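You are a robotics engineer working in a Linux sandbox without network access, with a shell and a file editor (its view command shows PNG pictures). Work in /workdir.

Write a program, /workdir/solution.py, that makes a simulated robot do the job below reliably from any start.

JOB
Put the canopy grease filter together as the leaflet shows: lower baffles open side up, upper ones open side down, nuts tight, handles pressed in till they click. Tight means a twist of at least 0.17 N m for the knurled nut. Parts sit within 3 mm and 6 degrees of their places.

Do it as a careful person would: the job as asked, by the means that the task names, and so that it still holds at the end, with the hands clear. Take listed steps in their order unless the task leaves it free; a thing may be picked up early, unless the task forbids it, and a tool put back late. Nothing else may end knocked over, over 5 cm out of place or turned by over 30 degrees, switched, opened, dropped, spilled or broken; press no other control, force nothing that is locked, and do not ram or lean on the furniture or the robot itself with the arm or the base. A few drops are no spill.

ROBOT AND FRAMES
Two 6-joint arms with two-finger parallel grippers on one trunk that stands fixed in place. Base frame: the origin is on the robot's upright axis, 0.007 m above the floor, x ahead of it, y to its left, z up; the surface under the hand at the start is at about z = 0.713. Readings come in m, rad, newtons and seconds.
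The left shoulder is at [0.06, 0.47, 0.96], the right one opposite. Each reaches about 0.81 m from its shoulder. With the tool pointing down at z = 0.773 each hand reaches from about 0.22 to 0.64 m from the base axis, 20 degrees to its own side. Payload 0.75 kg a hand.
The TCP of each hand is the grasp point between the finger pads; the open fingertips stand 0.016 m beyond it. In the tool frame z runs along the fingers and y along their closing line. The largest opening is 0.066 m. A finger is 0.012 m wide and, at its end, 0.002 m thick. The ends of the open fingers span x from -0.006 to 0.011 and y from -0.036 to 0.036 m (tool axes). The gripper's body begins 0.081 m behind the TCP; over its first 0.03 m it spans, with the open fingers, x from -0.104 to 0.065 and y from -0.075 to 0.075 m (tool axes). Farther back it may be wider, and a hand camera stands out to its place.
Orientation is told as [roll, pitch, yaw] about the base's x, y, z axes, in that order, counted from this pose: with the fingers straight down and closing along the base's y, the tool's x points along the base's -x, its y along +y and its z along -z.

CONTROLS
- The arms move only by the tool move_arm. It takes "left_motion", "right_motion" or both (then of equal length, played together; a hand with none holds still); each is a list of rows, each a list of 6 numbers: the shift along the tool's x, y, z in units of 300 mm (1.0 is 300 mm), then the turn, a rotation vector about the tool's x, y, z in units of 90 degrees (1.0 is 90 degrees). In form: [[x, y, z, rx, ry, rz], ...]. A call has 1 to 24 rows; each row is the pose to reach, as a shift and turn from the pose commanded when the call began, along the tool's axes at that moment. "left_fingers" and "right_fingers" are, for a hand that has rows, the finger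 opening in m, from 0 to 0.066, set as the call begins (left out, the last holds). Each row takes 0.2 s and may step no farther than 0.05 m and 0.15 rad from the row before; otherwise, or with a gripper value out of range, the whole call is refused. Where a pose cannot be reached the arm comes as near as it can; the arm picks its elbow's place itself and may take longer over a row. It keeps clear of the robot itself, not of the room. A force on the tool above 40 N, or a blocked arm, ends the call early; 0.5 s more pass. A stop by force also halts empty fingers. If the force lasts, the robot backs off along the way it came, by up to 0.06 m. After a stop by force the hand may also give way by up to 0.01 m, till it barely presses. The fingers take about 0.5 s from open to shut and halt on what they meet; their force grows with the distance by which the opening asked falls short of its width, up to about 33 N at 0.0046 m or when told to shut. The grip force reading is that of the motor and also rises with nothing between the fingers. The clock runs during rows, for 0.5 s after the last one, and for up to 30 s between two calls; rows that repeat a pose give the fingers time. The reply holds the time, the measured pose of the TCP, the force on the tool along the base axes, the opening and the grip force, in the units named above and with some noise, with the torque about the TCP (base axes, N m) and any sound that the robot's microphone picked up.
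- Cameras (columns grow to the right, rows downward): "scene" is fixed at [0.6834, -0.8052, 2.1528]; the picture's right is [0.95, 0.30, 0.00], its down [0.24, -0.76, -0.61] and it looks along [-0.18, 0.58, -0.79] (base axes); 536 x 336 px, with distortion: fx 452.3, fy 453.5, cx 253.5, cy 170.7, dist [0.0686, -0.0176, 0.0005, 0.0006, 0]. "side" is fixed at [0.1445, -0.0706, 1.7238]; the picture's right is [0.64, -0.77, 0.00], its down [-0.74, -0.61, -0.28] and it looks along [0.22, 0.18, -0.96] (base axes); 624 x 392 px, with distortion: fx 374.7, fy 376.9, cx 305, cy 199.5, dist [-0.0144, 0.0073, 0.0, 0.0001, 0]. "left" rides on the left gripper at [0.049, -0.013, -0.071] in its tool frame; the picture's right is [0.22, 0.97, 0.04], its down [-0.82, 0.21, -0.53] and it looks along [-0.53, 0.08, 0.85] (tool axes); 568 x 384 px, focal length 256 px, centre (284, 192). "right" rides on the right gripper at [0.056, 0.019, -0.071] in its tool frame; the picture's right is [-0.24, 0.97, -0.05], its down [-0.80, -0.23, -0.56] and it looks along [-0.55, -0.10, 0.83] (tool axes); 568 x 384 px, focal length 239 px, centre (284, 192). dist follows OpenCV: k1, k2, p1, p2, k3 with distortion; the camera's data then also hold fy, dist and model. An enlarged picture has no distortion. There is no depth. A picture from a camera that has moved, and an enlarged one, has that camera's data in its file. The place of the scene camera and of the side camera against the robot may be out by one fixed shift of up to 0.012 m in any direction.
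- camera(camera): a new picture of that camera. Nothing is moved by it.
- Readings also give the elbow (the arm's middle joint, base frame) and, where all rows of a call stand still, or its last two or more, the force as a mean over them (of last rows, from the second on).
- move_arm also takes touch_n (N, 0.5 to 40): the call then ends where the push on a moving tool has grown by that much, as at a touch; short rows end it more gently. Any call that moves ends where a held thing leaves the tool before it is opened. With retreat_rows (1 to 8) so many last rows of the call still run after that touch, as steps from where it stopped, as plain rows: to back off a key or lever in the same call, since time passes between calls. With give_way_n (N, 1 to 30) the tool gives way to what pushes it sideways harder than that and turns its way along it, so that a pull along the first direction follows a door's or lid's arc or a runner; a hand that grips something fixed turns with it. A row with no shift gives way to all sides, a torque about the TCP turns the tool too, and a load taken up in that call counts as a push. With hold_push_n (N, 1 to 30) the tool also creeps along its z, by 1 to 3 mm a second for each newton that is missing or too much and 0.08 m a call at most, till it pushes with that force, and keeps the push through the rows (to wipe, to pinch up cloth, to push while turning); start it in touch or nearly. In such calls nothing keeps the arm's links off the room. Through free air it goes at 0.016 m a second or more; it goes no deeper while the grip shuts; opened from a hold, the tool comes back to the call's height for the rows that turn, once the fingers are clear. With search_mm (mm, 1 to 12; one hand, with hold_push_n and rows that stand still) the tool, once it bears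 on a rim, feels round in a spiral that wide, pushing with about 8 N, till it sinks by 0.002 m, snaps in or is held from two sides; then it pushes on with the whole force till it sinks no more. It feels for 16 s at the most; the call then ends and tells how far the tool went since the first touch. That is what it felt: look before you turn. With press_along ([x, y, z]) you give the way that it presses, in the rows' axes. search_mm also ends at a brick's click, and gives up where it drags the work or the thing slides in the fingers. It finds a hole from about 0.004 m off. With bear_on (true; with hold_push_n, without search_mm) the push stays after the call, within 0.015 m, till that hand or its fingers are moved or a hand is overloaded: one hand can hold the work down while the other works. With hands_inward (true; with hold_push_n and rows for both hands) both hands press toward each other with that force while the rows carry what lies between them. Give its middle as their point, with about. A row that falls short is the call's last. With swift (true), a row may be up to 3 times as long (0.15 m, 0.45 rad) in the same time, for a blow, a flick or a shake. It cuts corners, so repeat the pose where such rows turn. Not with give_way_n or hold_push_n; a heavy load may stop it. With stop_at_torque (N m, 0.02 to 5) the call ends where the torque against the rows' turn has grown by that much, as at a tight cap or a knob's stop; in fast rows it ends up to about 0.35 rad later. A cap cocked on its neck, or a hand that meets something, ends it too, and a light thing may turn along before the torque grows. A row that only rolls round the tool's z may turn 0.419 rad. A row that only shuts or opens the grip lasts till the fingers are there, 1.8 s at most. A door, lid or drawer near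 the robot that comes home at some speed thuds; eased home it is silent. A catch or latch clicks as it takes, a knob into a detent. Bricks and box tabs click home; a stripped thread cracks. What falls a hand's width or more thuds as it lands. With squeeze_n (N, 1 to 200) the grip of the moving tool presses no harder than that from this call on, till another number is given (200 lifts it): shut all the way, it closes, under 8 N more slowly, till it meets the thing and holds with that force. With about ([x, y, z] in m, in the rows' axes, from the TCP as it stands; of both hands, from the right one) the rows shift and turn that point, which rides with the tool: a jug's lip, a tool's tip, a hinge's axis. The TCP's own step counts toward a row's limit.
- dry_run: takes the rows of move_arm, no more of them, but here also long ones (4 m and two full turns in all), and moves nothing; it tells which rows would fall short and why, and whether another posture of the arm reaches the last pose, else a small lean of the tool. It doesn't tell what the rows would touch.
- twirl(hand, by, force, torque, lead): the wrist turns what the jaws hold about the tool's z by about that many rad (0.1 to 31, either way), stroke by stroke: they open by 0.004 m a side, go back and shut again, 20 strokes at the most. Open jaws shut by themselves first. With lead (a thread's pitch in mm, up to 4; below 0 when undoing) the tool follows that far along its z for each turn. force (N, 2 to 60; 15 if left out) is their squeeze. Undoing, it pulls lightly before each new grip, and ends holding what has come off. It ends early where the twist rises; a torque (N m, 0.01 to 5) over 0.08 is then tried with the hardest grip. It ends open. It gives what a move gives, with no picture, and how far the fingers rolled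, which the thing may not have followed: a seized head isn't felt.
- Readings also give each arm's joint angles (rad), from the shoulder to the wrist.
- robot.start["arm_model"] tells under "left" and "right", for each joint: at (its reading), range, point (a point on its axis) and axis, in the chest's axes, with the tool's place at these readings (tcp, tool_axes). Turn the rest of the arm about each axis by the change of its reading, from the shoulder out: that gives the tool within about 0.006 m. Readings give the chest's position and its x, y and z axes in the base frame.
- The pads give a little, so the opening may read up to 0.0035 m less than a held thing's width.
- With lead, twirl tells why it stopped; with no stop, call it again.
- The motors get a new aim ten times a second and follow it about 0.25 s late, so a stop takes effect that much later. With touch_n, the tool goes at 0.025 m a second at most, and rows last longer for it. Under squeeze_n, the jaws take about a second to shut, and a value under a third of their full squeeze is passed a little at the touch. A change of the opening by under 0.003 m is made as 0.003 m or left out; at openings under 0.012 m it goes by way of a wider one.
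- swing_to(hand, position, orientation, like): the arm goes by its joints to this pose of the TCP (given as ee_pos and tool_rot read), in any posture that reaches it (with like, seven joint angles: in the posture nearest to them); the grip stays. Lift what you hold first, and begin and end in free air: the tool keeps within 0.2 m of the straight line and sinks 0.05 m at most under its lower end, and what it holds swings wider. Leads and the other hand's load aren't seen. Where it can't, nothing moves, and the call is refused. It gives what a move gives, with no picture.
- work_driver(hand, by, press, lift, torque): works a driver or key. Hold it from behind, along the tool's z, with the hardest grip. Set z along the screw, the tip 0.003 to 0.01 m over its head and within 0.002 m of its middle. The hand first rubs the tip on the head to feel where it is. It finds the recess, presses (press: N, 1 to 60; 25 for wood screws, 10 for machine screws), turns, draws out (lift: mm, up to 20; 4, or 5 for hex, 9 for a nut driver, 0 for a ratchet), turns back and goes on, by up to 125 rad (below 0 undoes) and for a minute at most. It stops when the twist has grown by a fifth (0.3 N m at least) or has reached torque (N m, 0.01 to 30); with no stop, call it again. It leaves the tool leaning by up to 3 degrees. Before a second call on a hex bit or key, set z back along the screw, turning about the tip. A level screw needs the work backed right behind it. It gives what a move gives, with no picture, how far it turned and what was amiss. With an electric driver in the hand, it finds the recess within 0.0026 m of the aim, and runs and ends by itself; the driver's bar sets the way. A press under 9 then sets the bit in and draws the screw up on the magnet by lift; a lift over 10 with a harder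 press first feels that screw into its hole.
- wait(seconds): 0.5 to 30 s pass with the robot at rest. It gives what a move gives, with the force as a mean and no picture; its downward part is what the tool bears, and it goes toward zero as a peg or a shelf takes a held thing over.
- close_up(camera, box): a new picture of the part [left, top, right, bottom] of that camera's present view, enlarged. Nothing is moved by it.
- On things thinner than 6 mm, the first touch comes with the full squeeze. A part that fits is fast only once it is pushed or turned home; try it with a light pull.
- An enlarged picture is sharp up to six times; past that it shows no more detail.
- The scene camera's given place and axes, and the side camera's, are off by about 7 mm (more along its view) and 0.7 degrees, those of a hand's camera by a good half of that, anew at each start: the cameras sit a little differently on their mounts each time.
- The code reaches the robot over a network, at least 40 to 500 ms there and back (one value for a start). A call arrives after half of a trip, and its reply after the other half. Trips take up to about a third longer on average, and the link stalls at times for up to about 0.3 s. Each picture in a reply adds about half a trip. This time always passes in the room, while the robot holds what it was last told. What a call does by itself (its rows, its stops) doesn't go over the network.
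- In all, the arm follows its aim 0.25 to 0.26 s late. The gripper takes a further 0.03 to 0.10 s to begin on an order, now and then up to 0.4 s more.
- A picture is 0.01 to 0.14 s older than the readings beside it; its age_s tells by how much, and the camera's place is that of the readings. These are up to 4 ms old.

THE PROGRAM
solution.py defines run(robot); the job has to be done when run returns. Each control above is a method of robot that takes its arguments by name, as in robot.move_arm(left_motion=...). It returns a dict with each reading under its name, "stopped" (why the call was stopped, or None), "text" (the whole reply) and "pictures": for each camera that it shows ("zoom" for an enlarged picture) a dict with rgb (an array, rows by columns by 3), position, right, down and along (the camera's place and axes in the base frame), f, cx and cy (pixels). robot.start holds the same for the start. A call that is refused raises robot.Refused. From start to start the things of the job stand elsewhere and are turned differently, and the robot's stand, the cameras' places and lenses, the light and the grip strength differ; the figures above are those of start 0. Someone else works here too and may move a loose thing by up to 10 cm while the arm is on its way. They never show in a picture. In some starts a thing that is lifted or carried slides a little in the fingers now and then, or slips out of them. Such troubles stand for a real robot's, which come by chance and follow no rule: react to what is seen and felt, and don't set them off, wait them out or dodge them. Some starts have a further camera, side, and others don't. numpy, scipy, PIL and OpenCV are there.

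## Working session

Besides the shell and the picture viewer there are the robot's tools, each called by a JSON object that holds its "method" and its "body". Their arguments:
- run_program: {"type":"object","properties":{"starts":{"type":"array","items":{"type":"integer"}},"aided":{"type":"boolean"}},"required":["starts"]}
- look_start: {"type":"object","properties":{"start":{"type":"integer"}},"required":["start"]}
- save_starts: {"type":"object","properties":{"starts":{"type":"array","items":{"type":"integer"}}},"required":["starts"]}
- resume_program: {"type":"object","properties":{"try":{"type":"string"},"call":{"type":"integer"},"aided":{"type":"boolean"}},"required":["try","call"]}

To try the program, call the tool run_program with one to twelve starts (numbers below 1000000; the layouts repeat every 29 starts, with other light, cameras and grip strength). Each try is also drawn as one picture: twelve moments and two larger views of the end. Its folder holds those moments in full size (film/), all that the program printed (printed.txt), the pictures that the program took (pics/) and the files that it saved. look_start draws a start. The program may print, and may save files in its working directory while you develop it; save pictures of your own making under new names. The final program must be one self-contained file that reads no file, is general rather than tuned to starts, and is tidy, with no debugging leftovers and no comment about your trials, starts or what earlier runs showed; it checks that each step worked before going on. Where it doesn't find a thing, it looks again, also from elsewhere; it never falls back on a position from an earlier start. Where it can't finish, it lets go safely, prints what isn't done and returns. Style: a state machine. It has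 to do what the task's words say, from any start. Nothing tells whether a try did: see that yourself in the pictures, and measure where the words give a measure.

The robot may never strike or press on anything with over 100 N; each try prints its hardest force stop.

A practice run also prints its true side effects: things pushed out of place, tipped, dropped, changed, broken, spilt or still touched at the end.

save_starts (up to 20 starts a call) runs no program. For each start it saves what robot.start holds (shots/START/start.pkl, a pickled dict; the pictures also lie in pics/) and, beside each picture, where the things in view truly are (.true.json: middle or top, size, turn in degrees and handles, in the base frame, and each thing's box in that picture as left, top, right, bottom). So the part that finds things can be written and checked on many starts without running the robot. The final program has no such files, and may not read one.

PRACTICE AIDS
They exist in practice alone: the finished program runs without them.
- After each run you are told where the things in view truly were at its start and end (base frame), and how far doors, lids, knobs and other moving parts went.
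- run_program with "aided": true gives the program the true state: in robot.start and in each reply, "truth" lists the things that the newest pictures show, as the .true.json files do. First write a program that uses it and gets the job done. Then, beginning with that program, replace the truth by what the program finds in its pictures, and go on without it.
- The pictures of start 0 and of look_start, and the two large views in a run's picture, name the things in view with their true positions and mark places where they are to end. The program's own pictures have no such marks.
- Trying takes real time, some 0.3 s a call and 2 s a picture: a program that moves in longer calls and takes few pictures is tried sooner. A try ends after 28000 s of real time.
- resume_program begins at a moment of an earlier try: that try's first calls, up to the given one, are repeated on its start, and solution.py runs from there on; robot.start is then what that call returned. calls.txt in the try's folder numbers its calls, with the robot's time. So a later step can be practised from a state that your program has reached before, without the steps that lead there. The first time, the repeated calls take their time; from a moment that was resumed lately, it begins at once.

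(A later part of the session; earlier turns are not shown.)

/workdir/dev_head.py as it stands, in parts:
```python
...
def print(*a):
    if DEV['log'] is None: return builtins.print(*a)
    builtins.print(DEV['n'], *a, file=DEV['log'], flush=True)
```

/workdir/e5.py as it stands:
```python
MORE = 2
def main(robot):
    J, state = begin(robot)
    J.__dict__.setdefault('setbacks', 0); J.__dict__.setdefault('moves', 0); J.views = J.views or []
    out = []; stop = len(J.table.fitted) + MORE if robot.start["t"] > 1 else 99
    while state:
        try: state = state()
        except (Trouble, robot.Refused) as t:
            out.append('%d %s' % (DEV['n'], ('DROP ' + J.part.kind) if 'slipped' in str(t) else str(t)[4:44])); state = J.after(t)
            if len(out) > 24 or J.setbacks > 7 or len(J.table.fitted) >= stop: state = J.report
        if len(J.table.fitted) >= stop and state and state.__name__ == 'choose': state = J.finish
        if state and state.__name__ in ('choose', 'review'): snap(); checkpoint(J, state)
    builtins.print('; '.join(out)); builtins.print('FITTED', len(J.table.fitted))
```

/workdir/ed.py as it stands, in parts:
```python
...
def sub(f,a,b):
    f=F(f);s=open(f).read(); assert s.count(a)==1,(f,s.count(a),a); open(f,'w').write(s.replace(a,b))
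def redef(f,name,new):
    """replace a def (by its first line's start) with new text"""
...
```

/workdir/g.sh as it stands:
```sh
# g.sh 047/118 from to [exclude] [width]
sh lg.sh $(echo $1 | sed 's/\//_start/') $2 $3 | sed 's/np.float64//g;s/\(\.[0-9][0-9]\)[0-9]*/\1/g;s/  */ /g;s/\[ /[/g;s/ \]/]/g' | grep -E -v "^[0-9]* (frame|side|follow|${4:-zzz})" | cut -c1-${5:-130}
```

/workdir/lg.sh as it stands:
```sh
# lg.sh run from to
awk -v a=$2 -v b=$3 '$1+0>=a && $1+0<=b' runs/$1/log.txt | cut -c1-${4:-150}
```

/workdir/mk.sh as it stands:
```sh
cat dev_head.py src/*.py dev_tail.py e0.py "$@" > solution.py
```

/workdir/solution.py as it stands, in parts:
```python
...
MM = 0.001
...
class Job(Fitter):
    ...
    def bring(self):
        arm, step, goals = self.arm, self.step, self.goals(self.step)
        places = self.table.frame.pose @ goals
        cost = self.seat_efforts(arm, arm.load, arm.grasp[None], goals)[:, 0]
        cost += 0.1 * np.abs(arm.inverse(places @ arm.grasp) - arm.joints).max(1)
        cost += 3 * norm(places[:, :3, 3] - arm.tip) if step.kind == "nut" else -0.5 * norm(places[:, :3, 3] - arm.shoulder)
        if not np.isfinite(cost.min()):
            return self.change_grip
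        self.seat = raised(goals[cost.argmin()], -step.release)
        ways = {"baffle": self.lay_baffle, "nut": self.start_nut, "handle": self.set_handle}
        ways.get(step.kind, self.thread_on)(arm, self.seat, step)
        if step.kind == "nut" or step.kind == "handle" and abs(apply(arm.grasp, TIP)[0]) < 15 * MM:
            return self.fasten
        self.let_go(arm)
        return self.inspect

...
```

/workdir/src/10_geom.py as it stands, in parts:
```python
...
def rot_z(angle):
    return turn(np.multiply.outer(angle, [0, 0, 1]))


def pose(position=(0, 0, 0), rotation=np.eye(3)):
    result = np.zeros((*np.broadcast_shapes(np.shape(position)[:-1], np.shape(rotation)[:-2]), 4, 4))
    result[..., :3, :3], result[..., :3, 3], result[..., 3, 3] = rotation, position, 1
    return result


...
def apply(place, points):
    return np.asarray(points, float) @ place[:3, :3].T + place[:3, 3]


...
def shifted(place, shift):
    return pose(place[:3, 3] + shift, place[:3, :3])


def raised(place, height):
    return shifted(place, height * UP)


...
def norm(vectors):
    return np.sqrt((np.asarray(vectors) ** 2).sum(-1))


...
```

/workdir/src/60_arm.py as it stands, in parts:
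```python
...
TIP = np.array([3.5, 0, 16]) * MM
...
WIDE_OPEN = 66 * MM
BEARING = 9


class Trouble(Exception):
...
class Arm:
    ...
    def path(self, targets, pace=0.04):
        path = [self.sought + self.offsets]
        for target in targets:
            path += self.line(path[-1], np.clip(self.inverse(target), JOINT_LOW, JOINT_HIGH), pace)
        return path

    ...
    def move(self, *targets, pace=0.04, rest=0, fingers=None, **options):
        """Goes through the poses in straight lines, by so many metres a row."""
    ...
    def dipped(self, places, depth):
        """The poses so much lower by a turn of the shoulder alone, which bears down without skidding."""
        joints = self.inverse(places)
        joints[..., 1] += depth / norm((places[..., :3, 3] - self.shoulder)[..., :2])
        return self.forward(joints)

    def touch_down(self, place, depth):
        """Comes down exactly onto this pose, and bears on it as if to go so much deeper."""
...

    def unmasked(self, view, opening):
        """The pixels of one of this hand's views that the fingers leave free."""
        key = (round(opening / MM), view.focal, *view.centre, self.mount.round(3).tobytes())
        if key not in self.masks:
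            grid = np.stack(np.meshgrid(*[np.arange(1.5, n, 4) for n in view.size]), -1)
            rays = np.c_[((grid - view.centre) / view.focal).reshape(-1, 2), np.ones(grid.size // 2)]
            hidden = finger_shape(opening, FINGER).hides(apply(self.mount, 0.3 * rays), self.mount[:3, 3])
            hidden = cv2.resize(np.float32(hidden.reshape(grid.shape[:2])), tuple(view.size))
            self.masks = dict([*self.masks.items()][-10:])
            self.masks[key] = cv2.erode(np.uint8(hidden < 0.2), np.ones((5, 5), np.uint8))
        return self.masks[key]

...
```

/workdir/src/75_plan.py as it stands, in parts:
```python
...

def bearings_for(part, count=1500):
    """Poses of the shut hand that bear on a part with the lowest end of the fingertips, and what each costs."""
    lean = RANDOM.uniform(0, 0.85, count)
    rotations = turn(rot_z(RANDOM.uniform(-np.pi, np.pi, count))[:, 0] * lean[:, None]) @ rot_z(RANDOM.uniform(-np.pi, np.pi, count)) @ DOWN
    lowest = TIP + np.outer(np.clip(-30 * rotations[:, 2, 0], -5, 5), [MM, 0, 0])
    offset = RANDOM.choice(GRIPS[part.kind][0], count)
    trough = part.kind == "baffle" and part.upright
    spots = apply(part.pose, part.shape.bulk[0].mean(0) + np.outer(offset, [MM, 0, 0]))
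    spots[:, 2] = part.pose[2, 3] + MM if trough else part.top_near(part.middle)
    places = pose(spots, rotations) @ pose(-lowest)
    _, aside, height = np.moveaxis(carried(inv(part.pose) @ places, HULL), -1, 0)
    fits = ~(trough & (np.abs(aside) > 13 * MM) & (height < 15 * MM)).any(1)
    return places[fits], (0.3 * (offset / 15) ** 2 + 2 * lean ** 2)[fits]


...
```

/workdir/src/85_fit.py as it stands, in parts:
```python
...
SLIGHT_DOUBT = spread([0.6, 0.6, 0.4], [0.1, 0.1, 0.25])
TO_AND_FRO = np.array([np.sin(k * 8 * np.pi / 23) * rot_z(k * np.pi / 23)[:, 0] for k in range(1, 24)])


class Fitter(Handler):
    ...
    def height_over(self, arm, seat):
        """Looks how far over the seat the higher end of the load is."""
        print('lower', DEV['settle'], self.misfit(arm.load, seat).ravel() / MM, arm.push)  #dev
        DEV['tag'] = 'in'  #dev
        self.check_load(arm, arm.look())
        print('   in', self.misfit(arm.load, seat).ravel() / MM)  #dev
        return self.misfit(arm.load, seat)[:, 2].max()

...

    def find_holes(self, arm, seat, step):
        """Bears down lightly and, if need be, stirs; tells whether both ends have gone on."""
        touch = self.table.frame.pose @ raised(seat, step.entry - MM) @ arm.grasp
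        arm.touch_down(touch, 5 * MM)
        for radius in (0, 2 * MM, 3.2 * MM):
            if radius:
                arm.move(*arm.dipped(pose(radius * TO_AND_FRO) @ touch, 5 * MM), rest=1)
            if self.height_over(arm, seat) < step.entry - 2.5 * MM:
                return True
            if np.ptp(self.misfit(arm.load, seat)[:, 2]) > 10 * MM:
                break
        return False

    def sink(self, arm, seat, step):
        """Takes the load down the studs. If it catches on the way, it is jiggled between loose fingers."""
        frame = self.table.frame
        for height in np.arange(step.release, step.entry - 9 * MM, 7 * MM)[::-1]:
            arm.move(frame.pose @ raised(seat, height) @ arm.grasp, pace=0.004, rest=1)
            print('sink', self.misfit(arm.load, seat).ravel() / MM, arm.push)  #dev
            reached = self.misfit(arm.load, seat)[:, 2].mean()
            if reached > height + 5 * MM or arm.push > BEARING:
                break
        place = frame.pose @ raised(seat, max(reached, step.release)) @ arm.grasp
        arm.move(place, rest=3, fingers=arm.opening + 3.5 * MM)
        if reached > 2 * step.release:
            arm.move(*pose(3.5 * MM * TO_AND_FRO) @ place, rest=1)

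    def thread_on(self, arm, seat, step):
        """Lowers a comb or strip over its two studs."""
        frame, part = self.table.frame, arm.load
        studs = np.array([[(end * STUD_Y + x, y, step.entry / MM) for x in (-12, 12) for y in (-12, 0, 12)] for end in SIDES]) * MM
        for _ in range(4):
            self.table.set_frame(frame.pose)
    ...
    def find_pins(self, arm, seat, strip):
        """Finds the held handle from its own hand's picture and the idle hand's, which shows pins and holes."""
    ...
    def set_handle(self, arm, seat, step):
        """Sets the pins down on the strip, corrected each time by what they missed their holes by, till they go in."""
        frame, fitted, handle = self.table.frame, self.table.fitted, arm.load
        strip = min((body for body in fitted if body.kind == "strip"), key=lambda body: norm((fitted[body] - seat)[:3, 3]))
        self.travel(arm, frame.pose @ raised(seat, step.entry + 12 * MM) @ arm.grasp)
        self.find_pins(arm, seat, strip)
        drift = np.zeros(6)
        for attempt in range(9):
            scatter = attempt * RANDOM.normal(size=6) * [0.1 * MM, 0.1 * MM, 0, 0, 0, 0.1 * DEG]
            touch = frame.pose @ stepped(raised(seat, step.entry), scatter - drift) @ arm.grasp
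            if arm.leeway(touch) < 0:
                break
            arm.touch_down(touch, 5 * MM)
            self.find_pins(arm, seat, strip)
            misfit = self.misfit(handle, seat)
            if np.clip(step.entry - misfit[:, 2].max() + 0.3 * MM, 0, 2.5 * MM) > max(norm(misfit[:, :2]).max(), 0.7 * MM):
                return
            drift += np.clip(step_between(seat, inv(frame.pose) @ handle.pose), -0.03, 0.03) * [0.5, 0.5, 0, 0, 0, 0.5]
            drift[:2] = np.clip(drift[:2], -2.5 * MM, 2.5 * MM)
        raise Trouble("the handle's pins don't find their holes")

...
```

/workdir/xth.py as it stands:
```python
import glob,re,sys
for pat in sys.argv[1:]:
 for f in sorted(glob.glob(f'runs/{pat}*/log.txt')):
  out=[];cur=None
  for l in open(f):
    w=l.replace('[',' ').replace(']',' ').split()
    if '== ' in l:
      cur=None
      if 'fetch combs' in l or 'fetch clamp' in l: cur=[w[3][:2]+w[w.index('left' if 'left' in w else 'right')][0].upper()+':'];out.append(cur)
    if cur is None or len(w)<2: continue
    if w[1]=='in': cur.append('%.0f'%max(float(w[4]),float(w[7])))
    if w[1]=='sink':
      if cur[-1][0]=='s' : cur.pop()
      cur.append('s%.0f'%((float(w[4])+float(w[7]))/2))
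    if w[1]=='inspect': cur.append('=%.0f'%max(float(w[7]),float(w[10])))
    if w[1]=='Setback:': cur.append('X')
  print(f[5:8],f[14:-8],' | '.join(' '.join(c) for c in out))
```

View /workdir/tmp/a.png

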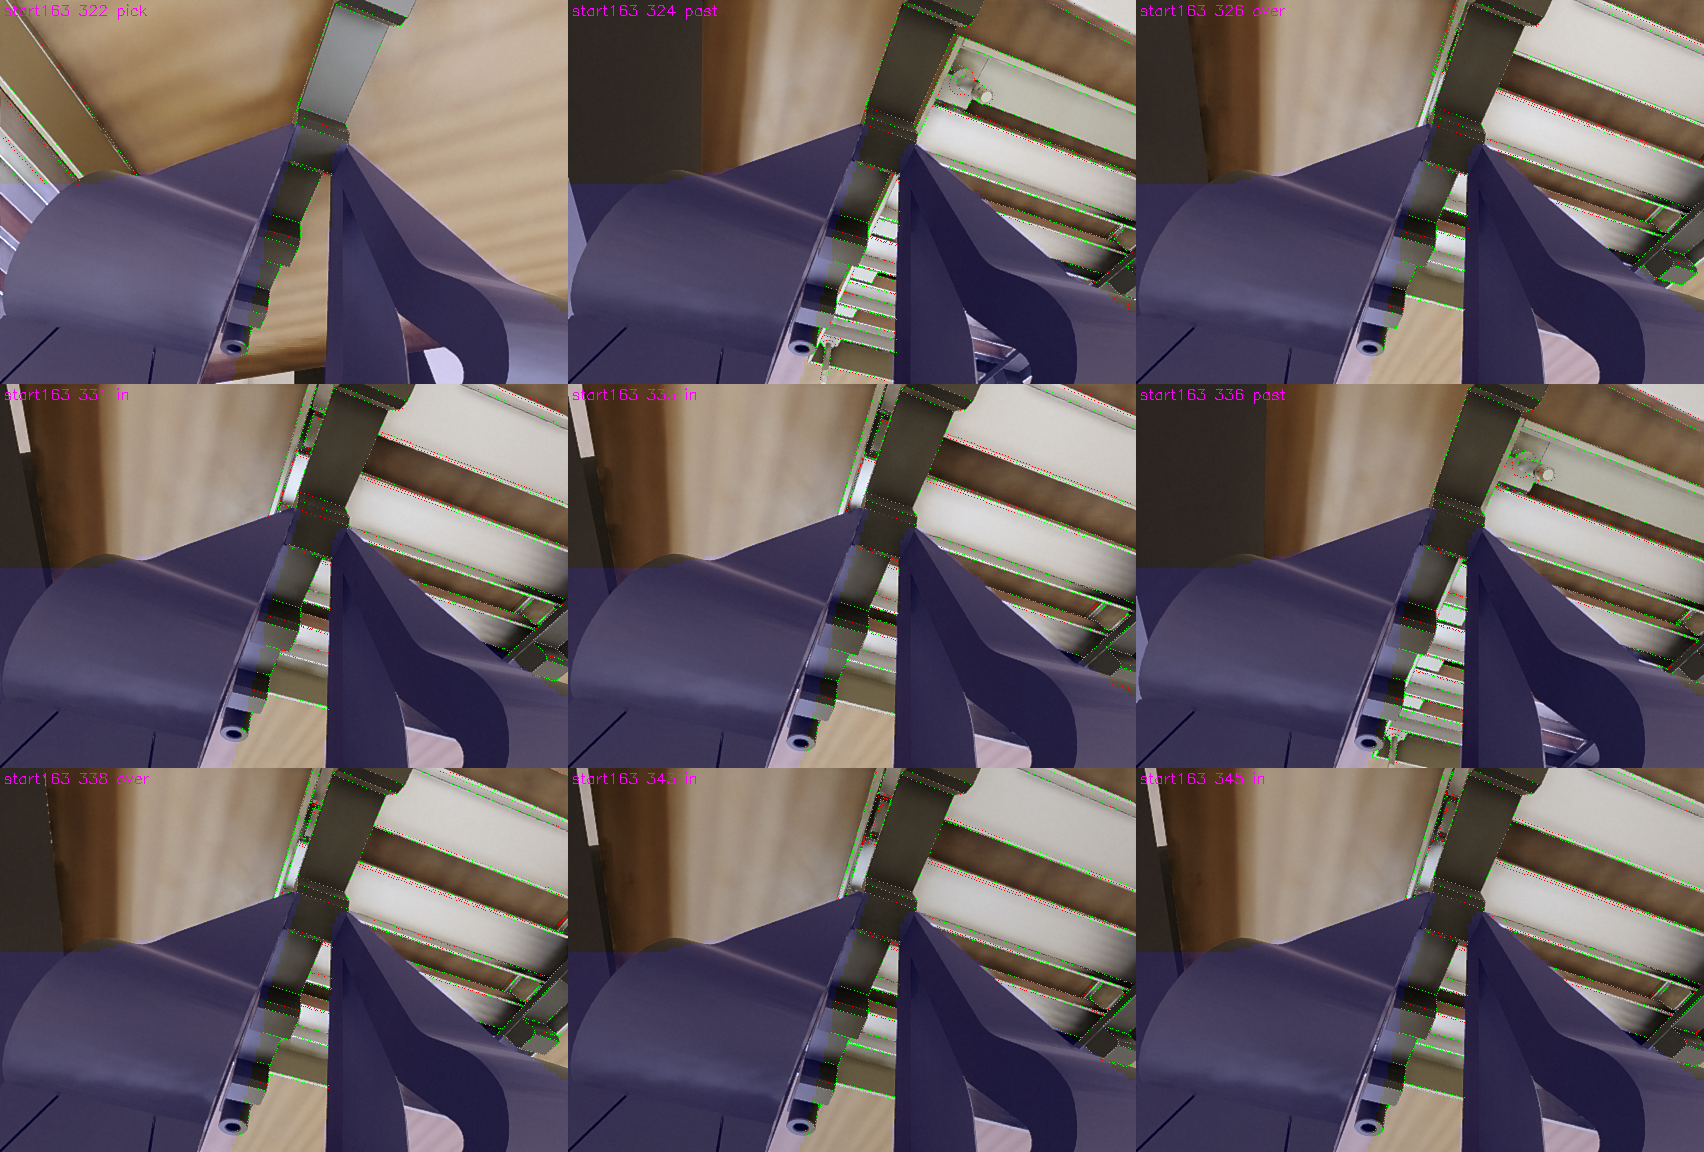

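```bash
cd /workdir && cp -r src old/src_054b && cat ed.py && cat > /tmp/p1.py <<'EOF'
import sys; sys.path.insert(0,'.')
from ed import *
sub(85, '''TO_AND_FRO = np.array([np.sin(k * 8 * np.pi / 23) * rot_z(k * np.pi / 23)[:, 0] for k in range(1, 24)])
''', '')
sub(60, '''BEARING = 9
''', '''BEARING = 9
TO_AND_FRO = np.array([np.sin(k * 8 * np.pi / 23) * rot_z(k * np.pi / 23)[:, 0] for k in range(1, 24)])
''')
sub(60, '''    def unmasked(self, view, opening):''', '''    def stir(self, place, radius, depth=0.0):
        """Goes to and fro through this pose in all level directions, bearing down as if to go so much deeper."""
        self.move(*self.dipped(pose(radius * TO_AND_FRO) @ place, depth), rest=1)

    def unmasked(self, view, opening):''')
redef(85, 'find_holes', '''    def find_holes(self, arm, seat, step):
        """Bears down lightly and, if need be, stirs; tells whether both ends have gone on."""
        frame = self.table.frame
        touch = frame.pose @ raised(seat, step.entry - MM) @ arm.grasp
        arm.touch_down(touch, 5 * MM)
        for radius in (0, 2 * MM, 3.2 * MM, 4.5 * MM):
            if radius:
                arm.stir(touch, radius, 5 * MM)
            if self.height_over(arm, seat) < step.entry - 2.5 * MM:
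                return True
            misfit = self.misfit(arm.load, seat)
            if np.ptp(misfit[:, 2]) > 10 * MM:
                break
            touch = shifted(touch, -frame.pose[:3, :2] @ np.clip(0.5 * misfit[:, :2].mean(0), -MM, MM))
        return False
''')
redef(85, 'sink', '''    def sink(self, arm, seat, step):
        """Takes the load down the studs. If it catches on the way, it is stirred, and jiggled between loose fingers."""
        frame = self.table.frame
        for height in np.arange(step.release, step.entry - 9 * MM, 7 * MM)[::-1]:
            arm.move(frame.pose @ raised(seat, height) @ arm.grasp, pace=0.004, rest=1)
            print('sink', self.misfit(arm.load, seat).ravel() / MM, arm.push)  #dev
            reached = self.misfit(arm.load, seat)[:, 2].mean()
            if reached > height + 5 * MM or arm.push > BEARING:
                break
        for radius in (2 * MM, 3.2 * MM) if step.kind == "strip" else ():
            if self.height_over(arm, seat) < step.allowance:
                break
            arm.stir(frame.pose @ raised(seat, step.release) @ arm.grasp, radius, 2 * MM)
            reached = self.misfit(arm.load, seat)[:, 2].mean()
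        place = frame.pose @ raised(seat, max(reached, step.release)) @ arm.grasp
        arm.move(place, rest=3, fingers=arm.opening + 3.5 * MM)
        if reached > 2 * step.release:
            arm.stir(place, 3.5 * MM)
''')
sub(85, '''            if np.clip(step.entry - misfit[:, 2].max() + 0.3 * MM, 0, 2.5 * MM) > max(norm(misfit[:, :2]).max(), 0.7 * MM):
                return
''', '''            depth = step.entry - misfit[:, 2].max()
            if np.clip(depth + 0.3 * MM, 0, 2.5 * MM) > max(norm(misfit[:, :2]).max(), 0.7 * MM):
                if depth > 2 * MM or not by_a_post(arm.grasp):
                    return
                arm.stir(touch, 1.2 * MM, 7.5 * MM)
                self.find_pins(arm, seat, strip)
                if self.misfit(handle, seat)[:, 2].max() < step.entry - 2 * MM:
                    return
''')
sub(75, '''def bearings_for(''', '''def by_a_post(grasp):
    return abs(apply(grasp, TIP)[0]) > 25 * MM


def bearings_for(''')
EOF
python /tmp/p1.py; grep -n "by_a_post" src/*.py
```

```text
import glob
def F(n): return glob.glob(f'src/{n}_*.py')[0] if isinstance(n,int) else n
def sub(f,a,b):
    f=F(f);s=open(f).read(); assert s.count(a)==1,(f,s.count(a),a); open(f,'w').write(s.replace(a,b))
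def redef(f,name,new):
    """replace a def (by its first line's start) with new text"""
    f=F(f);L=open(f).read().split('\n');i=[k for k,l in enumerate(L) if l.lstrip().startswith('def %s('%name)];assert len(i)==1,(name,i);i=i[0]
    ind=len(L[i])-len(L[i].lstrip());j=i+1
    while j<len(L) and (not L[j].strip() or len(L[j])-len(L[j].lstrip())>ind): j+=1
    k=j
    while not L[j-1].strip(): j-=1
    L[i:(j if new else k)]=new.strip('\n').split('\n') if new else [];open(f,'w').write('\n'.join(L))
src/75_plan.py:62:def by_a_post(grasp):
src/75_plan.py:246:            by_a_post = part.kind == "handle" and abs(arm.grasp[0, 1]) > 0.7
src/75_plan.py:247:            up = np.array([0, -np.sign(arm.grasp[1, 2]), 0]) if by_a_post else face_up(part)
src/85_fit.py:236:                if depth > 2 * MM or not by_a_post(arm.grasp):
```

```bash
cd /workdir && cat > /tmp/p2.py <<'EOF'
import sys; sys.path.insert(0,'.')
from ed import *
sub(75, '''def by_a_post(grasp):
    return abs(apply(grasp, TIP)[0]) > 25 * MM
''', '''def can_press(grasp):
    """Whether a handle is held near enough to its middle to be pressed in."""
    return abs(apply(grasp, TIP)[0]) < 15 * MM
''')
sub(85, 'if depth > 2 * MM or not by_a_post(arm.grasp):', 'if depth > 2 * MM or can_press(arm.grasp):')
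sub(90, 'and abs(apply(arm.grasp, TIP)[0]) < 15 * MM:', 'and can_press(arm.grasp):')
EOF
python /tmp/p2.py; sh mk.sh e5.py; python -m py_compile solution.py
```

```text
(no output)
```

{"method": "run_program", "body": {"starts": [20,21,22,23,24,25,26,27,28,161]}}

```text
start 20: the program ran to its end; ended at 2006 s after 1175 calls; force stops 0; side effects: none; picture: runs/055_start20/film.png
truly, at the start (base frame, m): 
truly, at the end (base frame, m): filter frame middle [0.381, 0.173, 0.753], turned -97.0 degrees; baffle middle [0.368, 0.078, 0.738], turned -98.0 degrees; baffle middle [0.375, 0.126, 0.738], turned -98.0 degrees; baffle middle [0.382, 0.172, 0.738], turned -98.0 degrees; baffle middle [0.386, 0.22, 0.738], turned -98.0 degrees; baffle middle [0.394, 0.268, 0.738], turned 83.0 degrees; baffle middle [0.378, 0.149, 0.757], turned 82.0 degrees; baffle middle [0.391, 0.244, 0.757], turned 83.0 degrees; baffle middle [0.371, 0.102, 0.757], turned 83.0 degrees; baffle middle [0.385, 0.196, 0.757], turned 82.0 degrees; spacer comb middle [0.465, 0.161, 0.755], turned -97.0 degrees; clamp bar middle [0.466, 0.161, 0.768], turned -97.0 degrees; spacer comb middle [0.296, 0.184, 0.755], turned -98.0 degrees; clamp bar middle [0.296, 0.184, 0.768], turned -97.0 degrees; filter handle middle [0.466, 0.161, 0.783], turned -97.0 degrees; filter handle middle [0.296, 0.184, 0.783], turned 83.0 degrees
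237 baffle does not go in; 1061 handle's pins don't find their holes
FITTED 19
calls 1175 real 2934 cpu 98

start 21: the program ran to its end; ended at 2087 s after 1178 calls; force stops 0; side effects: none; picture: runs/055_start21/film.png
truly, at the start (base frame, m): 
truly, at the end (base frame, m): filter frame middle [0.374, 0.18, 0.75], turned -66.0 degrees; baffle middle [0.394, 0.137, 0.735], turned -66.0 degrees; baffle middle [0.414, 0.093, 0.735], turned -66.0 degrees; baffle middle [0.356, 0.224, 0.735], turned -66.0 degrees; baffle middle [0.375, 0.181, 0.735], turned -66.0 degrees; baffle middle [0.336, 0.268, 0.735], turned -66.0 degrees; baffle middle [0.404, 0.115, 0.754], turned -66.0 degrees; baffle middle [0.365, 0.202, 0.754], turned 114.0 degrees; baffle middle [0.384, 0.159, 0.754], turned 114.0 degrees; baffle middle [0.346, 0.246, 0.754], turned -66.0 degrees; spacer comb middle [0.297, 0.146, 0.751], turned -66.0 degrees; clamp bar middle [0.297, 0.145, 0.765], turned -66.0 degrees; spacer comb middle [0.452, 0.215, 0.751], turned -66.0 degrees; clamp bar middle [0.452, 0.214, 0.765], turned 114.0 degrees; filter handle middle [0.297, 0.145, 0.78], turned -66.0 degrees; filter handle middle [0.452, 0.214, 0.78], turned -65.0 degrees
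379 frame is not where it was; 424 and can get at the nut; 424 and can get at the nut; 424 and can get at the nut; 424 and can get at the nut; 424 and can get at the nut; 1070 handle's pins don't find their holes
FITTED 19
calls 1178 real 2869 cpu 114

start 22: the program ran to its end; ended at 1545 s after 975 calls; force stops 0; side effects: none; picture: runs/055_start22/film.png
truly, at the start (base frame, m): 
truly, at the end (base frame, m): filter frame middle [0.346, 0.151, 0.753], turned -84.0 degrees; baffle middle [0.353, 0.104, 0.738], turned -84.0 degrees; baffle middle [0.342, 0.198, 0.738], turned 96.0 degrees; baffle middle [0.336, 0.247, 0.738], turned -84.0 degrees; baffle middle [0.347, 0.151, 0.738], turned -84.0 degrees; baffle middle [0.357, 0.056, 0.738], turned 96.0 degrees; baffle middle [0.338, 0.222, 0.757], turned 96.0 degrees; baffle middle [0.344, 0.174, 0.757], turned 96.0 degrees; baffle middle [0.35, 0.127, 0.757], turned 96.0 degrees; baffle middle [0.355, 0.079, 0.757], turned 96.0 degrees; spacer comb middle [0.262, 0.142, 0.755], turned -84.0 degrees; clamp bar middle [0.431, 0.161, 0.768], turned -84.0 degrees; spacer comb middle [0.431, 0.16, 0.755], turned -84.0 degrees; clamp bar middle [0.262, 0.142, 0.768], turned -84.0 degrees; filter handle middle [0.262, 0.142, 0.783], turned 96.0 degrees; filter handle middle [0.431, 0.161, 0.783], turned 96.0 degrees

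FITTED 19
calls 975 real 2246 cpu 65

start 23: the program ran to its end; ended at 2885 s after 1749 calls; force stops 0; side effects: gf bar1 is still touched; gf handle1 is still touched; picture: runs/055_start23/film.png
truly, at the start (base frame, m): 
truly, at the end (base frame, m): filter frame middle [0.41, 0.246, 0.75], turned -81.0 degrees; baffle middle [0.419, 0.199, 0.735], turned -81.0 degrees; baffle middle [0.426, 0.151, 0.735], turned -80.0 degrees; baffle middle [0.404, 0.293, 0.735], turned 99.0 degrees; baffle middle [0.411, 0.246, 0.735], turned 100.0 degrees; baffle middle [0.396, 0.34, 0.735], turned -81.0 degrees; baffle middle [0.414, 0.222, 0.754], turned -81.0 degrees; baffle middle [0.422, 0.174, 0.754], turned 99.0 degrees; baffle middle [0.407, 0.269, 0.754], turned 99.0 degrees; baffle middle [0.399, 0.316, 0.754], turned 99.0 degrees; spacer comb middle [0.495, 0.259, 0.751], turned 99.0 degrees; clamp bar middle [0.495, 0.259, 0.765], turned -81.0 degrees; spacer comb middle [0.327, 0.232, 0.751], turned -81.0 degrees; clamp bar middle [0.326, 0.232, 0.765], turned -81.0 degrees; filter handle middle [0.495, 0.26, 0.784], turned 99.0 degrees; filter handle middle [0.599, 0.233, 0.746], turned 99.0 degrees
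329 baffle is not between the fingers; 362 baffle is not where it was; 984 handle's pins don't find their holes; 1083 handle's pins don't find their holes; 1188 handle's pins don't find their holes; 1295 handle's pins don't find their holes; 1402 handle's pins don't find their holes; 1505 handle's pins don't find their holes; 1627 handle's pins don't find their holes; 1749 handle's pins don't find their holes
FITTED 17
calls 1749 real 4846 cpu 183

start 24: the program ran to its end; ended at 1607 s after 1001 calls; force stops 0; side effects: none; picture: runs/055_start24/film.png
truly, at the start (base frame, m): 
truly, at the end (base frame, m): filter frame middle [0.409, 0.197, 0.743], turned -91.0 degrees; baffle middle [0.409, 0.101, 0.728], turned -91.0 degrees; baffle middle [0.41, 0.149, 0.728], turned -91.0 degrees; baffle middle [0.409, 0.197, 0.728], turned -91.0 degrees; baffle middle [0.41, 0.293, 0.728], turned -90.0 degrees; baffle middle [0.411, 0.244, 0.728], turned -91.0 degrees; baffle middle [0.41, 0.221, 0.747], turned 89.0 degrees; baffle middle [0.41, 0.269, 0.747], turned -91.0 degrees; baffle middle [0.409, 0.125, 0.747], turned 89.0 degrees; baffle middle [0.41, 0.172, 0.747], turned 89.0 degrees; spacer comb middle [0.325, 0.198, 0.745], turned -91.0 degrees; clamp bar middle [0.495, 0.195, 0.758], turned -91.0 degrees; spacer comb middle [0.495, 0.195, 0.745], turned -91.0 degrees; clamp bar middle [0.325, 0.198, 0.758], turned -90.0 degrees; filter handle middle [0.495, 0.195, 0.773], turned 89.0 degrees; filter handle middle [0.325, 0.198, 0.773], turned -90.0 degrees
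426 baffle is not where it was
FITTED 19
calls 1001 real 2264 cpu 83

start 25: the program ran to its end; ended at 1739 s after 1084 calls; force stops 1, the hardest at 40 N; side effects: none; picture: runs/055_start25/film.png
truly, at the start (base frame, m): 
truly, at the end (base frame, m): filter frame middle [0.365, 0.175, 0.746], turned -86.0 degrees; baffle middle [0.367, 0.128, 0.731], turned -87.0 degrees; baffle middle [0.363, 0.223, 0.731], turned -87.0 degrees; baffle middle [0.36, 0.271, 0.731], turned -87.0 degrees; baffle middle [0.364, 0.175, 0.731], turned -87.0 degrees; baffle middle [0.371, 0.08, 0.731], turned 93.0 degrees; baffle middle [0.369, 0.104, 0.75], turned 93.0 degrees; baffle middle [0.364, 0.2, 0.75], turned 93.0 degrees; baffle middle [0.361, 0.247, 0.75], turned 93.0 degrees; baffle middle [0.366, 0.152, 0.75], turned 93.0 degrees; spacer comb middle [0.28, 0.171, 0.748], turned -87.0 degrees; clamp bar middle [0.449, 0.18, 0.761], turned -87.0 degrees; spacer comb middle [0.451, 0.18, 0.748], turned -86.0 degrees; clamp bar middle [0.281, 0.171, 0.761], turned -86.0 degrees; filter handle middle [0.281, 0.171, 0.776], turned 94.0 degrees; filter handle middle [0.449, 0.18, 0.776], turned 94.0 degrees
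96 DROP baffle; 206 baffle does not go in; 412 baffle is not where it was
FITTED 19
calls 1084 real 2569 cpu 108

start 26: the program ran to its end; ended at 2144 s after 1166 calls; force stops 0; side effects: none; picture: runs/055_start26/film.png
truly, at the start (base frame, m): 
truly, at the end (base frame, m): filter frame middle [0.38, 0.188, 0.743], turned -96.0 degrees; baffle middle [0.375, 0.139, 0.728], turned -96.0 degrees; baffle middle [0.379, 0.187, 0.728], turned -96.0 degrees; baffle middle [0.386, 0.235, 0.728], turned -96.0 degrees; baffle middle [0.37, 0.093, 0.728], turned 84.0 degrees; baffle middle [0.391, 0.283, 0.728], turned -97.0 degrees; baffle middle [0.388, 0.259, 0.747], turned 83.0 degrees; baffle middle [0.372, 0.115, 0.747], turned 83.0 degrees; baffle middle [0.376, 0.163, 0.747], turned 84.0 degrees; baffle middle [0.383, 0.21, 0.747], turned 84.0 degrees; spacer comb middle [0.296, 0.196, 0.744], turned -96.0 degrees; clamp bar middle [0.464, 0.178, 0.758], turned -97.0 degrees; spacer comb middle [0.465, 0.178, 0.744], turned -97.0 degrees; clamp bar middle [0.296, 0.197, 0.758], turned -97.0 degrees; filter handle middle [0.296, 0.197, 0.772], turned 83.0 degrees; filter handle middle [0.464, 0.178, 0.772], turned 83.0 degrees
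232 nut is not where it was; 521 strip does not lie in its seat; 571 strip does not lie in its seat; 622 strip does not lie in its seat
FITTED 19
calls 1166 real 2806 cpu 108

start 27: the program ran to its end; ended at 1983 s after 1018 calls; force stops 0; side effects: none; picture: runs/055_start27/film.png
truly, at the start (base frame, m): 
truly, at the end (base frame, m): filter frame middle [0.343, 0.155, 0.738], turned -90.0 degrees; baffle middle [0.343, 0.107, 0.723], turned -90.0 degrees; baffle middle [0.343, 0.202, 0.723], turned -90.0 degrees; baffle middle [0.344, 0.155, 0.723], turned -90.0 degrees; baffle middle [0.342, 0.25, 0.723], turned -90.0 degrees; baffle middle [0.343, 0.059, 0.723], turned 90.0 degrees; baffle middle [0.343, 0.226, 0.742], turned 90.0 degrees; baffle middle [0.343, 0.179, 0.742], turned 90.0 degrees; baffle middle [0.344, 0.083, 0.742], turned 90.0 degrees; baffle middle [0.342, 0.131, 0.742], turned 90.0 degrees; spacer comb middle [0.428, 0.155, 0.74], turned -90.0 degrees; clamp bar middle [0.428, 0.155, 0.753], turned -90.0 degrees; spacer comb middle [0.258, 0.155, 0.74], turned -90.0 degrees; clamp bar middle [0.258, 0.155, 0.753], turned -90.0 degrees; filter handle middle [0.258, 0.155, 0.768], turned -89.0 degrees; filter handle middle [0.428, 0.155, 0.768], turned 90.0 degrees

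FITTED 19
calls 1018 real 2667 cpu 69

start 28: the program ran to its end; ended at 1818 s after 1083 calls; force stops 0; side effects: none; picture: runs/055_start28/film.png
truly, at the start (base frame, m): 
truly, at the end (base frame, m): filter frame middle [0.37, 0.23, 0.739], turned -84.0 degrees; baffle middle [0.376, 0.181, 0.724], turned -84.0 degrees; baffle middle [0.37, 0.23, 0.724], turned -84.0 degrees; baffle middle [0.366, 0.277, 0.724], turned 96.0 degrees; baffle middle [0.381, 0.134, 0.724], turned -84.0 degrees; baffle middle [0.361, 0.325, 0.724], turned -84.0 degrees; baffle middle [0.363, 0.301, 0.743], turned 96.0 degrees; baffle middle [0.373, 0.205, 0.743], turned 96.0 degrees; baffle middle [0.378, 0.157, 0.743], turned 96.0 degrees; baffle middle [0.368, 0.252, 0.743], turned 96.0 degrees; spacer comb middle [0.454, 0.238, 0.741], turned 96.0 degrees; clamp bar middle [0.455, 0.238, 0.754], turned -84.0 degrees; spacer comb middle [0.286, 0.22, 0.741], turned 96.0 degrees; clamp bar middle [0.285, 0.221, 0.754], turned -84.0 degrees; filter handle middle [0.455, 0.238, 0.769], turned 96.0 degrees; filter handle middle [0.285, 0.221, 0.769], turned 96.0 degrees
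527 strip does not lie in its seat; 817 nut does not take the thread
FITTED 19
calls 1083 real 2437 cpu 80

start 161: the program ran to its end; ended at 2188 s after 1321 calls; force stops 0; side effects: none; picture: runs/055_start161/film.png
truly, at the start (base frame, m): 
truly, at the end (base frame, m): filter frame middle [0.371, 0.203, 0.737], turned -96.0 degrees; baffle middle [0.367, 0.156, 0.722], turned -96.0 degrees; baffle middle [0.372, 0.204, 0.722], turned -96.0 degrees; baffle middle [0.382, 0.299, 0.722], turned 84.0 degrees; baffle middle [0.377, 0.25, 0.722], turned -96.0 degrees; baffle middle [0.362, 0.108, 0.722], turned -96.0 degrees; baffle middle [0.378, 0.275, 0.741], turned 84.0 degrees; baffle middle [0.364, 0.131, 0.741], turned 84.0 degrees; baffle middle [0.37, 0.179, 0.741], turned 84.0 degrees; baffle middle [0.374, 0.227, 0.741], turned 84.0 degrees; spacer comb middle [0.287, 0.212, 0.739], turned -96.0 degrees; clamp bar middle [0.287, 0.212, 0.752], turned -96.0 degrees; spacer comb middle [0.455, 0.194, 0.739], turned -96.0 degrees; clamp bar middle [0.456, 0.194, 0.752], turned -96.0 degrees; filter handle middle [0.456, 0.194, 0.767], turned 84.0 degrees; filter handle middle [0.287, 0.212, 0.767], turned -96.0 degrees
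334 DROP comb; 521 handle is not where it was; 598 strip does not lie in its seat; 678 DROP nut; 880 DROP nut; 931 DROP nut; 1226 handle's pins don't find their holes
FITTED 19
calls 1321 real 3007 cpu 214
```

```bash
cd /workdir; sh g.sh 055/23 900 1090 | cut -c1-200
```

```text
900 load [0.67 0.68] 0 [-0.1 -2.28 0.31 -0.75 -0.2 -0.09]
900 spot 600 3.61 [0.61 0.49]
902 load [0.66 0.65] 0 [-0.04 -0.07 0.02 -0.01 0.06 -0.05]
905 == fetch handles 3.21 left [0.6 0.49] [-35. 0.3 1.11] [0. -0.78 -0.63]
907 confirm handle 0.81 [1.72 -1.08 -1. -0.09 0.06 -0.56]
914 take left handle room 11.6 (1, array([0.95, 0.12])) (2, array([1.24, 0.47])) w 10.8 -0.3 [-0.13 -0.37 0.38 0.33 0.04 0.]
916 load [0.85 0.82] 0 [-0.18 -1.01 0.26 -0.01 0.02 -0.05]
921 pins [0.83] [-0. -0.8 0.04 0.19 -0.32 0.65] [-0.06 -3.11 12.63 -0.09 -1.44 13.21]
927 pins [0.82] [0.05 -0.37 0.78 -0.33 -0.66 -0.27] [0.34 1.17 -1.9 0.33 0.36 -1.3]
930 pins [0.84] [0.1 0.23 -0.05 -0.04 0.02 0.2] [0.06 0.37 -1.99 0.06 -0.28 -1.39]
936 pins [0.84] [0.07 -0.02 -0.19 0.13 0.06 0.04] [-0.97 -0.87 -0.03 -0.97 -0.27 -0.49]
942 pins [0.85] [0.04 -0.14 -0.07 0.02 0.26 -0.08] [0.34 0.92 -0.64 0.33 0.01 -0.29]
948 pins [0.84] [0.03 -0.05 -0.05 -0.26 0.14 -0.06] [0.51 0.32 -1.95 0.51 -0.13 -1.62]
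951 pins [0.85] [0.01 0.12 -0.07 0.01 -0.02 0.07] [0.52 -0.17 -2.06 0.52 -0.47 -2.09]
957 pins [0.82] [-0.02 -0.13 -0.11 0.2 0.11 0.24] [1.24 -0.45 -0.29 1.24 0.12 -0.18]
963 pins [0.83] [0.02 0.27 0.08 -0.19 -0.13 -0.18] [-1.74 0.77 0.42 -1.75 -0.49 0.47]
969 pins [0.85] [0.02 -0.09 0.32 0.08 -0.21 0.09] [0.55 1.1 -1.91 0.54 0.08 -1.17]
972 pins [0.83] [0.01 -0.05 -0.08 -0.16 0.14 -0.19] [0.23 0.85 -2. 0.21 -0.4 -1.49]
978 pins [0.81] [-0.03 -0.05 -0.19 -0.02 0.05 0.04] [-1.35 -2.2 0.52 -1.37 -0.62 0.76]
984 pins [0.82] [-0.04 -0.05 0.05 -0.02 -0.04 0.08] [3.07 0.4 0.6 3.04 2.19 1.33]
984 Setback: the handle's pins don't find their holes
985 spot 600 0.64 [0.59 0.32]
988 load [0.88 0.83] 0 [-0.03 0.25 -0.28 -0. 0.04 -0.01]
1002 review 0.05 5
1002 guesses [0.88 0. 0. 0. 0. 0.]
1002 found handle [586.58 331.72 4.59] -166 [-0. 1. 0.02]
1002 handle 0.89 | 0.47
1002 == fetch handles 3.27 left [0.59 0.33] [-35. 0.3 1.11] [0. -0.78 -0.63]
1005 confirm handle 0.82 [-0.39 0.18 -0.8 -0.03 0.1 -0.02]
1011 take left handle room 13.8 (0, array([1.78, 1.05])) (2, array([1.69, 1.29])) w 10.8 7.1 [0.51 -0.42 0.86 0.01 -0.01 0.05]
1013 load [0.68 0.78] 0 [0.17 -0.18 1.31 0.06 -1.13 0.79]
1017 pins [0.84] [-0.01 -0.28 0.15 0.64 -0.06 -0.25] [0.7 -2.49 14.63 0.7 -2.37 14.81]
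1023 pins [0.86] [0.02 0.06 0.05 0.25 0.04 0.05] [-0.01 0.2 -0.96 -0.02 -0.42 -1.12]
1026 pins [0.86] [0.04 0.1 -0.04 0.26 0.1 0.06] [-0.57 0.02 -0.9 -0.57 -0.5 -1.53]
1032 pins [0.85] [-0.02 -0.02 -0.1 0.13 0.1 0.01] [0.25 0.03 -1.01 0.25 0.15 -0.95]
1035 pins [0.86] [-0. -0.01 -0.08 0.13 0.16 -0.08] [-0.05 -0.37 -1.12 -0.05 -0.42 -1.18]
1041 pins [0.86] [-0.02 0.01 -0.09 -0.07 0.13 -0.07] [0.62 0.39 -1.07 0.62 0.7 -0.7]
1047 pins [0.85] [-0. 0.05 -0.09 0.33 0.06 -0.09] [-0.6 -0.5 -0.7 -0.6 -0.35 -1.48]
1050 pins [0.87] [-0.01 -0.05 -0.04 -0.11 0.08 0.04] [-0.68 -0.24 -1.13 -0.68 -0.41 -1.35]
1056 pins [0.85] [-0.03 -0.07 -0.11 -0.11 0.17 0.01] [0.95 1.37 -0.43 0.95 0.7 -0.28]
1062 pins [0.81] [-0. 0.01 0.16 0.13 -0.1 0.11] [-2.53 -1.63 0.76 -2.53 -1.63 0.45]
1068 pins [0.84] [-0.01 0.02 0.02 -0.17 -0.01 -0.09] [0.83 1.31 -0.48 0.83 1.23 -0.3]
1074 pins [0.82] [-0.02 -0.08 -0.05 0.1 -0.01 0.17] [0.65 -1.58 0.69 0.62 0.73 0.57]
1080 pins [0.86] [0.02 0.07 -0.01 -0.23 0.13 -0.21] [0.42 0.67 -1.02 0.42 0.58 -1.01]
1083 pins [0.87] [0. 0. -0.03 0.08 0.08 -0.07] [0.16 -0.34 -1.08 0.16 -0.58 -0.79]
1083 Setback: the handle's pins don't find their holes
1084 spot 600 0.66 [0.57 0.36]
1087 load [0.85 0.8] 0 [-0.03 0.36 -0.3 -0.01 -0. 0.01]
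```

```bash
cd /workdir && cat > /tmp/p3.py <<'EOF'
import sys; sys.path.insert(0,'.')
from ed import *
sub(85, '''                if depth > 2 * MM or can_press(arm.grasp):
                    return
                arm.stir(touch, 1.2 * MM, 7.5 * MM)
                self.find_pins(arm, seat, strip)
                if self.misfit(handle, seat)[:, 2].max() < step.entry - 2 * MM:
                    return
''', '''                return
''')
EOF
python /tmp/p3.py; python xth.py 055; sh g.sh 055/26 495 625 "review|guesses|strip 0" | cut -c1-200
```

```text
055 161 coR: 34 31 s4 =0 | coR: | coL: X | coL: 33 32 32 32 30 s6 =0 | clL: 12 s2 2 =0 | clL: 16 10 s5 6 6 =5 X | clL: 15 9 s3 5 1 =0
055 20 coR: 30 s6 =0 | coR: | coL: 33 31 s6 =0 | clL: 16 10 s2 4 4 =0 | clL: 15 16 16 15 10 s0 1 =-0
055 21 coR: | coL: 32 30 s7 =0 | coR: 34 31 s18 =-0 | clL: 17 9 s3 5 4 =0 | clL: 14 12 s3 3 =0
055 22 coR: 31 s19 =0 | coR: | coL: 31 s23 =0 | clL: 13 s4 5 1 =0 | clL: 13 s1 1 =0
055 23 coL: 29 s6 =0 | coR: | coL: 30 s6 =0 | clL: 13 s1 2 =0 | clL: 16 12 s2 3 =0
055 24 coL: 35 28 s3 =0 | coR: | coL: 34 30 s8 =0 | clL: 12 s5 6 4 =-0 | clL: 12 s2 2 =0
055 25 coR: 30 s24 =0 | coR: | coL: 34 27 s6 =0 | clL: 15 11 s1 2 =0 | clL: 15 11 s5 5 6 =-0
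055 26 coR: 33 33 34 34 32 34 36 36 30 s10 =0 | coR: | coL: 33 31 s7 =0 | clL: 10 s0 0 =0 | clL: 11 s6 5 6 =5 X | clL: 15 9 s5 9 9 =5 X | clL: 15 16 13 s5 5 5 =5 X | clL: 15 11 s5 5 5 =0
055 27 coR: 30 s9 =0 | coR: | coL: 30 s6 =0 | clL: 14 12 s5 5 6 =0 | clL: 14 13 s3 4 5 =0
055 28 coR: | coL: 33 33 31 s23 =0 | coR: | coL: 31 s6 =0 | clL: 13 s5 6 6 =0 | clL: 16 16 16 14 13 s4 5 5 =5 X | clL: 12 s1 1 =-0
495 take left strip room 15.8 (1, array([0.72, 1.07])) (1, array([0.17, 0.72])) w 17.3 0.3 [-0.27 -0.24 -0.71 -0.13 0.13 0.02]
497 load [0.87 0.84] 0 [-0.38 -0.19 -0.05 -0.48 0.13 0.1]
501 load [0.84 0.8] 0 [-0.26 -0.04 -0.19 -0.24 0.08 -0.03]
505 lower [0.31 1.64 2.36 2.04 2.8 -2.13] [-1. 1.21 10.73 -0.94 1.22 8.67] 1.3
506 load [0.86 0.82] 0 [0.11 -0.05 -0.09 -0.29 0.19 -0.08]
506 in [-0.93 0.93 10.64 -1.6 0.94 7.82]
507 sink [-0.02 0.59 6.19 -0.33 0.59 5.09] 21.7
507 lower [0.31 1.64 2.36 2.04 2.8 -2.13] [-0.02 0.59 6.19 -0.33 0.59 5.09] 21.7
508 load [0.85 0.79] 0 [-0.13 -0.09 0. -0.04 -0.15 0.03]
508 in [-0.1 0.68 5.3 -0.75 0.68 5.08]
509 lower [0.31 1.64 2.36 2.04 2.8 -2.13] [0.87 0.58 5.68 0.72 0.58 5.] 6.1
510 load [0.84 0.83] 0 [0.25 -0.22 0.69 -0.32 -0.28 -0.15]
510 in [0.95 0.14 5.33 -0.17 0.15 6.1]
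521 perch [0. 0.31 0.21 0.19 0.2 -0.03 0.16]
521 inspect strip 0.9 0 [0.71 0.01 5.31 0.5 0.01 5.35] -0.2
521 Setback: the strip does not lie in its seat
533 found strip [330.69 178.13 44.09] 82 [0. 0. 1.]
533 == fetch clamp strips 3.63 left [0.33 0.18] [0. 0. 1.] [0. 0. -1.]
536 confirm strip 0.83 [-0.48 0.34 -0.51 0.34 0.69 -0.1]
538 holes [537, 538]
542 take left strip room 5.8 (1, array([0.26, 0.71])) (0, array([0.84, 0.46])) w 17.3 4.4 [-0.5 0.73 -0.55 0.22 -0.02 -0.34]
544 load [0.84 0.79] 0 [0.34 0.26 0.1 0.2 0.02 -0.04]
548 load [0.84 0.8] 0 [0.04 0.06 -0.05 0.33 -0.04 -0.05]
552 lower [-0.79 5.07 -1.91 1.7 2.66 0.68] [0.85 -0.65 15.78 0.71 -0.65 14.66] 9.8
553 load [0.87 0.84] 0 [0.23 0.1 -0.14 0.37 -0.19 -0.08]
553 in [0.14 -0.47 14.84 0.76 -0.47 14.67]
554 lower [-0.79 5.07 -1.91 1.7 2.66 0.68] [-1.11 2.56 8.39 -1.44 2.55 10.61] -5.5
555 load [0.87 0.82] 0 [-0.22 -0.03 0.02 0.3 0.46 -0.14]
555 in [-1.81 2.32 9.34 -1.26 2.32 9.38]
556 sink [1.22 0.88 5.23 0.71 0.88 4.83] 18.2
556 lower [-0.79 5.07 -1.91 1.7 2.66 0.68] [1.22 0.88 5.23 0.71 0.88 4.83] 18.2
557 load [0.77 0.77] 0 [-0.98 0.18 2.48 1.4 0.78 -0.07]
557 in [0.47 -0.14 9.26 0.66 -0.17 5.25]
558 lower [-0.79 5.07 -1.91 1.7 2.66 0.68] [0.88 -0.28 7.81 0.58 -0.28 6.25] 10.0
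559 load [0.78 0.74] 0 [0.14 -0.01 0.06 0.04 0.31 -0.1]
559 in [0.07 -0.18 8.62 0.69 -0.21 5.21]
571 perch [0. 0.16 0.07 0.14 0.06 0.03 -0.12]
571 inspect strip 0.89 0 [0.82 -0.37 5.37 0.74 -0.37 5.31] 0.0
571 Setback: the strip does not lie in its seat
584 found strip [330.51 177.78 44.02] 82 [0. -0. 1.]
584 == fetch clamp strips 3.64 left [0.33 0.18] [0. 0. 1.] [0. 0. -1.]
586 confirm strip 0.83 [-0.41 0.15 -0.59 0.28 0.74 -0.15]
588 holes [587, 588]
592 take left strip room 5.6 (0, array([0.35, 2.45])) (1, array([1.36, 0.85])) w 17.3 5.9 [0.75 -0.72 0.73 -0.32 -0.23 -0.21]
594 load [0.82 0.78] 0 [0.47 0.24 0.33 0.18 -0.21 0.1]
598 load [0.84 0.8] 0 [0.2 0.04 0.01 0.25 0.02 -0.]
602 lower [1.38 4.4 -0.32 -2. 3.41 1.16] [0.33 -0.29 15.21 -0.68 -0.29 15.98] 8.6
603 load [0.85 0.8] 0 [0.12 0.01 -0.02 0.18 0.25 -0.06]
603 in [-0.28 -0.22 15.45 -0.52 -0.22 14.97]
604 lower [1.38 4.4 -0.32 -2. 3.41 1.16] [1.15 -1.05 15.72 0.69 -1.05 15.06] 2.1
605 load [0.88 0.83] 0 [0.05 0.05 0.02 0.31 -0.1 -0.12]
605 in [0.6 -1.16 15.65 0.82 -1.16 15.09]
606 lower [1.38 4.4 -0.32 -2. 3.41 1.16] [-1.09 2.75 12.03 -0.46 2.75 12.68] -5.1
607 load [0.87 0.82] 0 [0.08 0.03 -0.03 0.24 -0.21 -0.12]
607 in [-1.64 2.7 11.18 -0.27 2.69 12.96]
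608 sink [-0.28 1.23 4.98 0.01 1.22 5.91] 16.3
608 lower [1.38 4.4 -0.32 -2. 3.41 1.16] [-0.28 1.23 4.98 0.01 1.22 5.91] 16.3
609 load [0.86 0.81] 0 [0.06 0.05 -0.07 0.08 0.09 -0.15]
609 in [-1.15 0.98 5.05 -0.06 0.98 5.15]
610 lower [1.38 4.4 -0.32 -2. 3.41 1.16] [0.15 1.06 5.02 0.59 1.06 5.53] 4.0
611 load [0.88 0.82] 0 [-0.1 0.09 0.16 0.19 0.05 -0.1]
611 in [-0.46 0.85 5.3 0.7 0.85 5.31]
622 perch [0. 0.19 0.13 0.06 -0.03 0.08 0.01]
622 inspect strip 0.91 0 [0.75 -0.25 5.28 0.3 -0.25 5.22] 0.2
622 Setback: the strip does not lie in its seat
```

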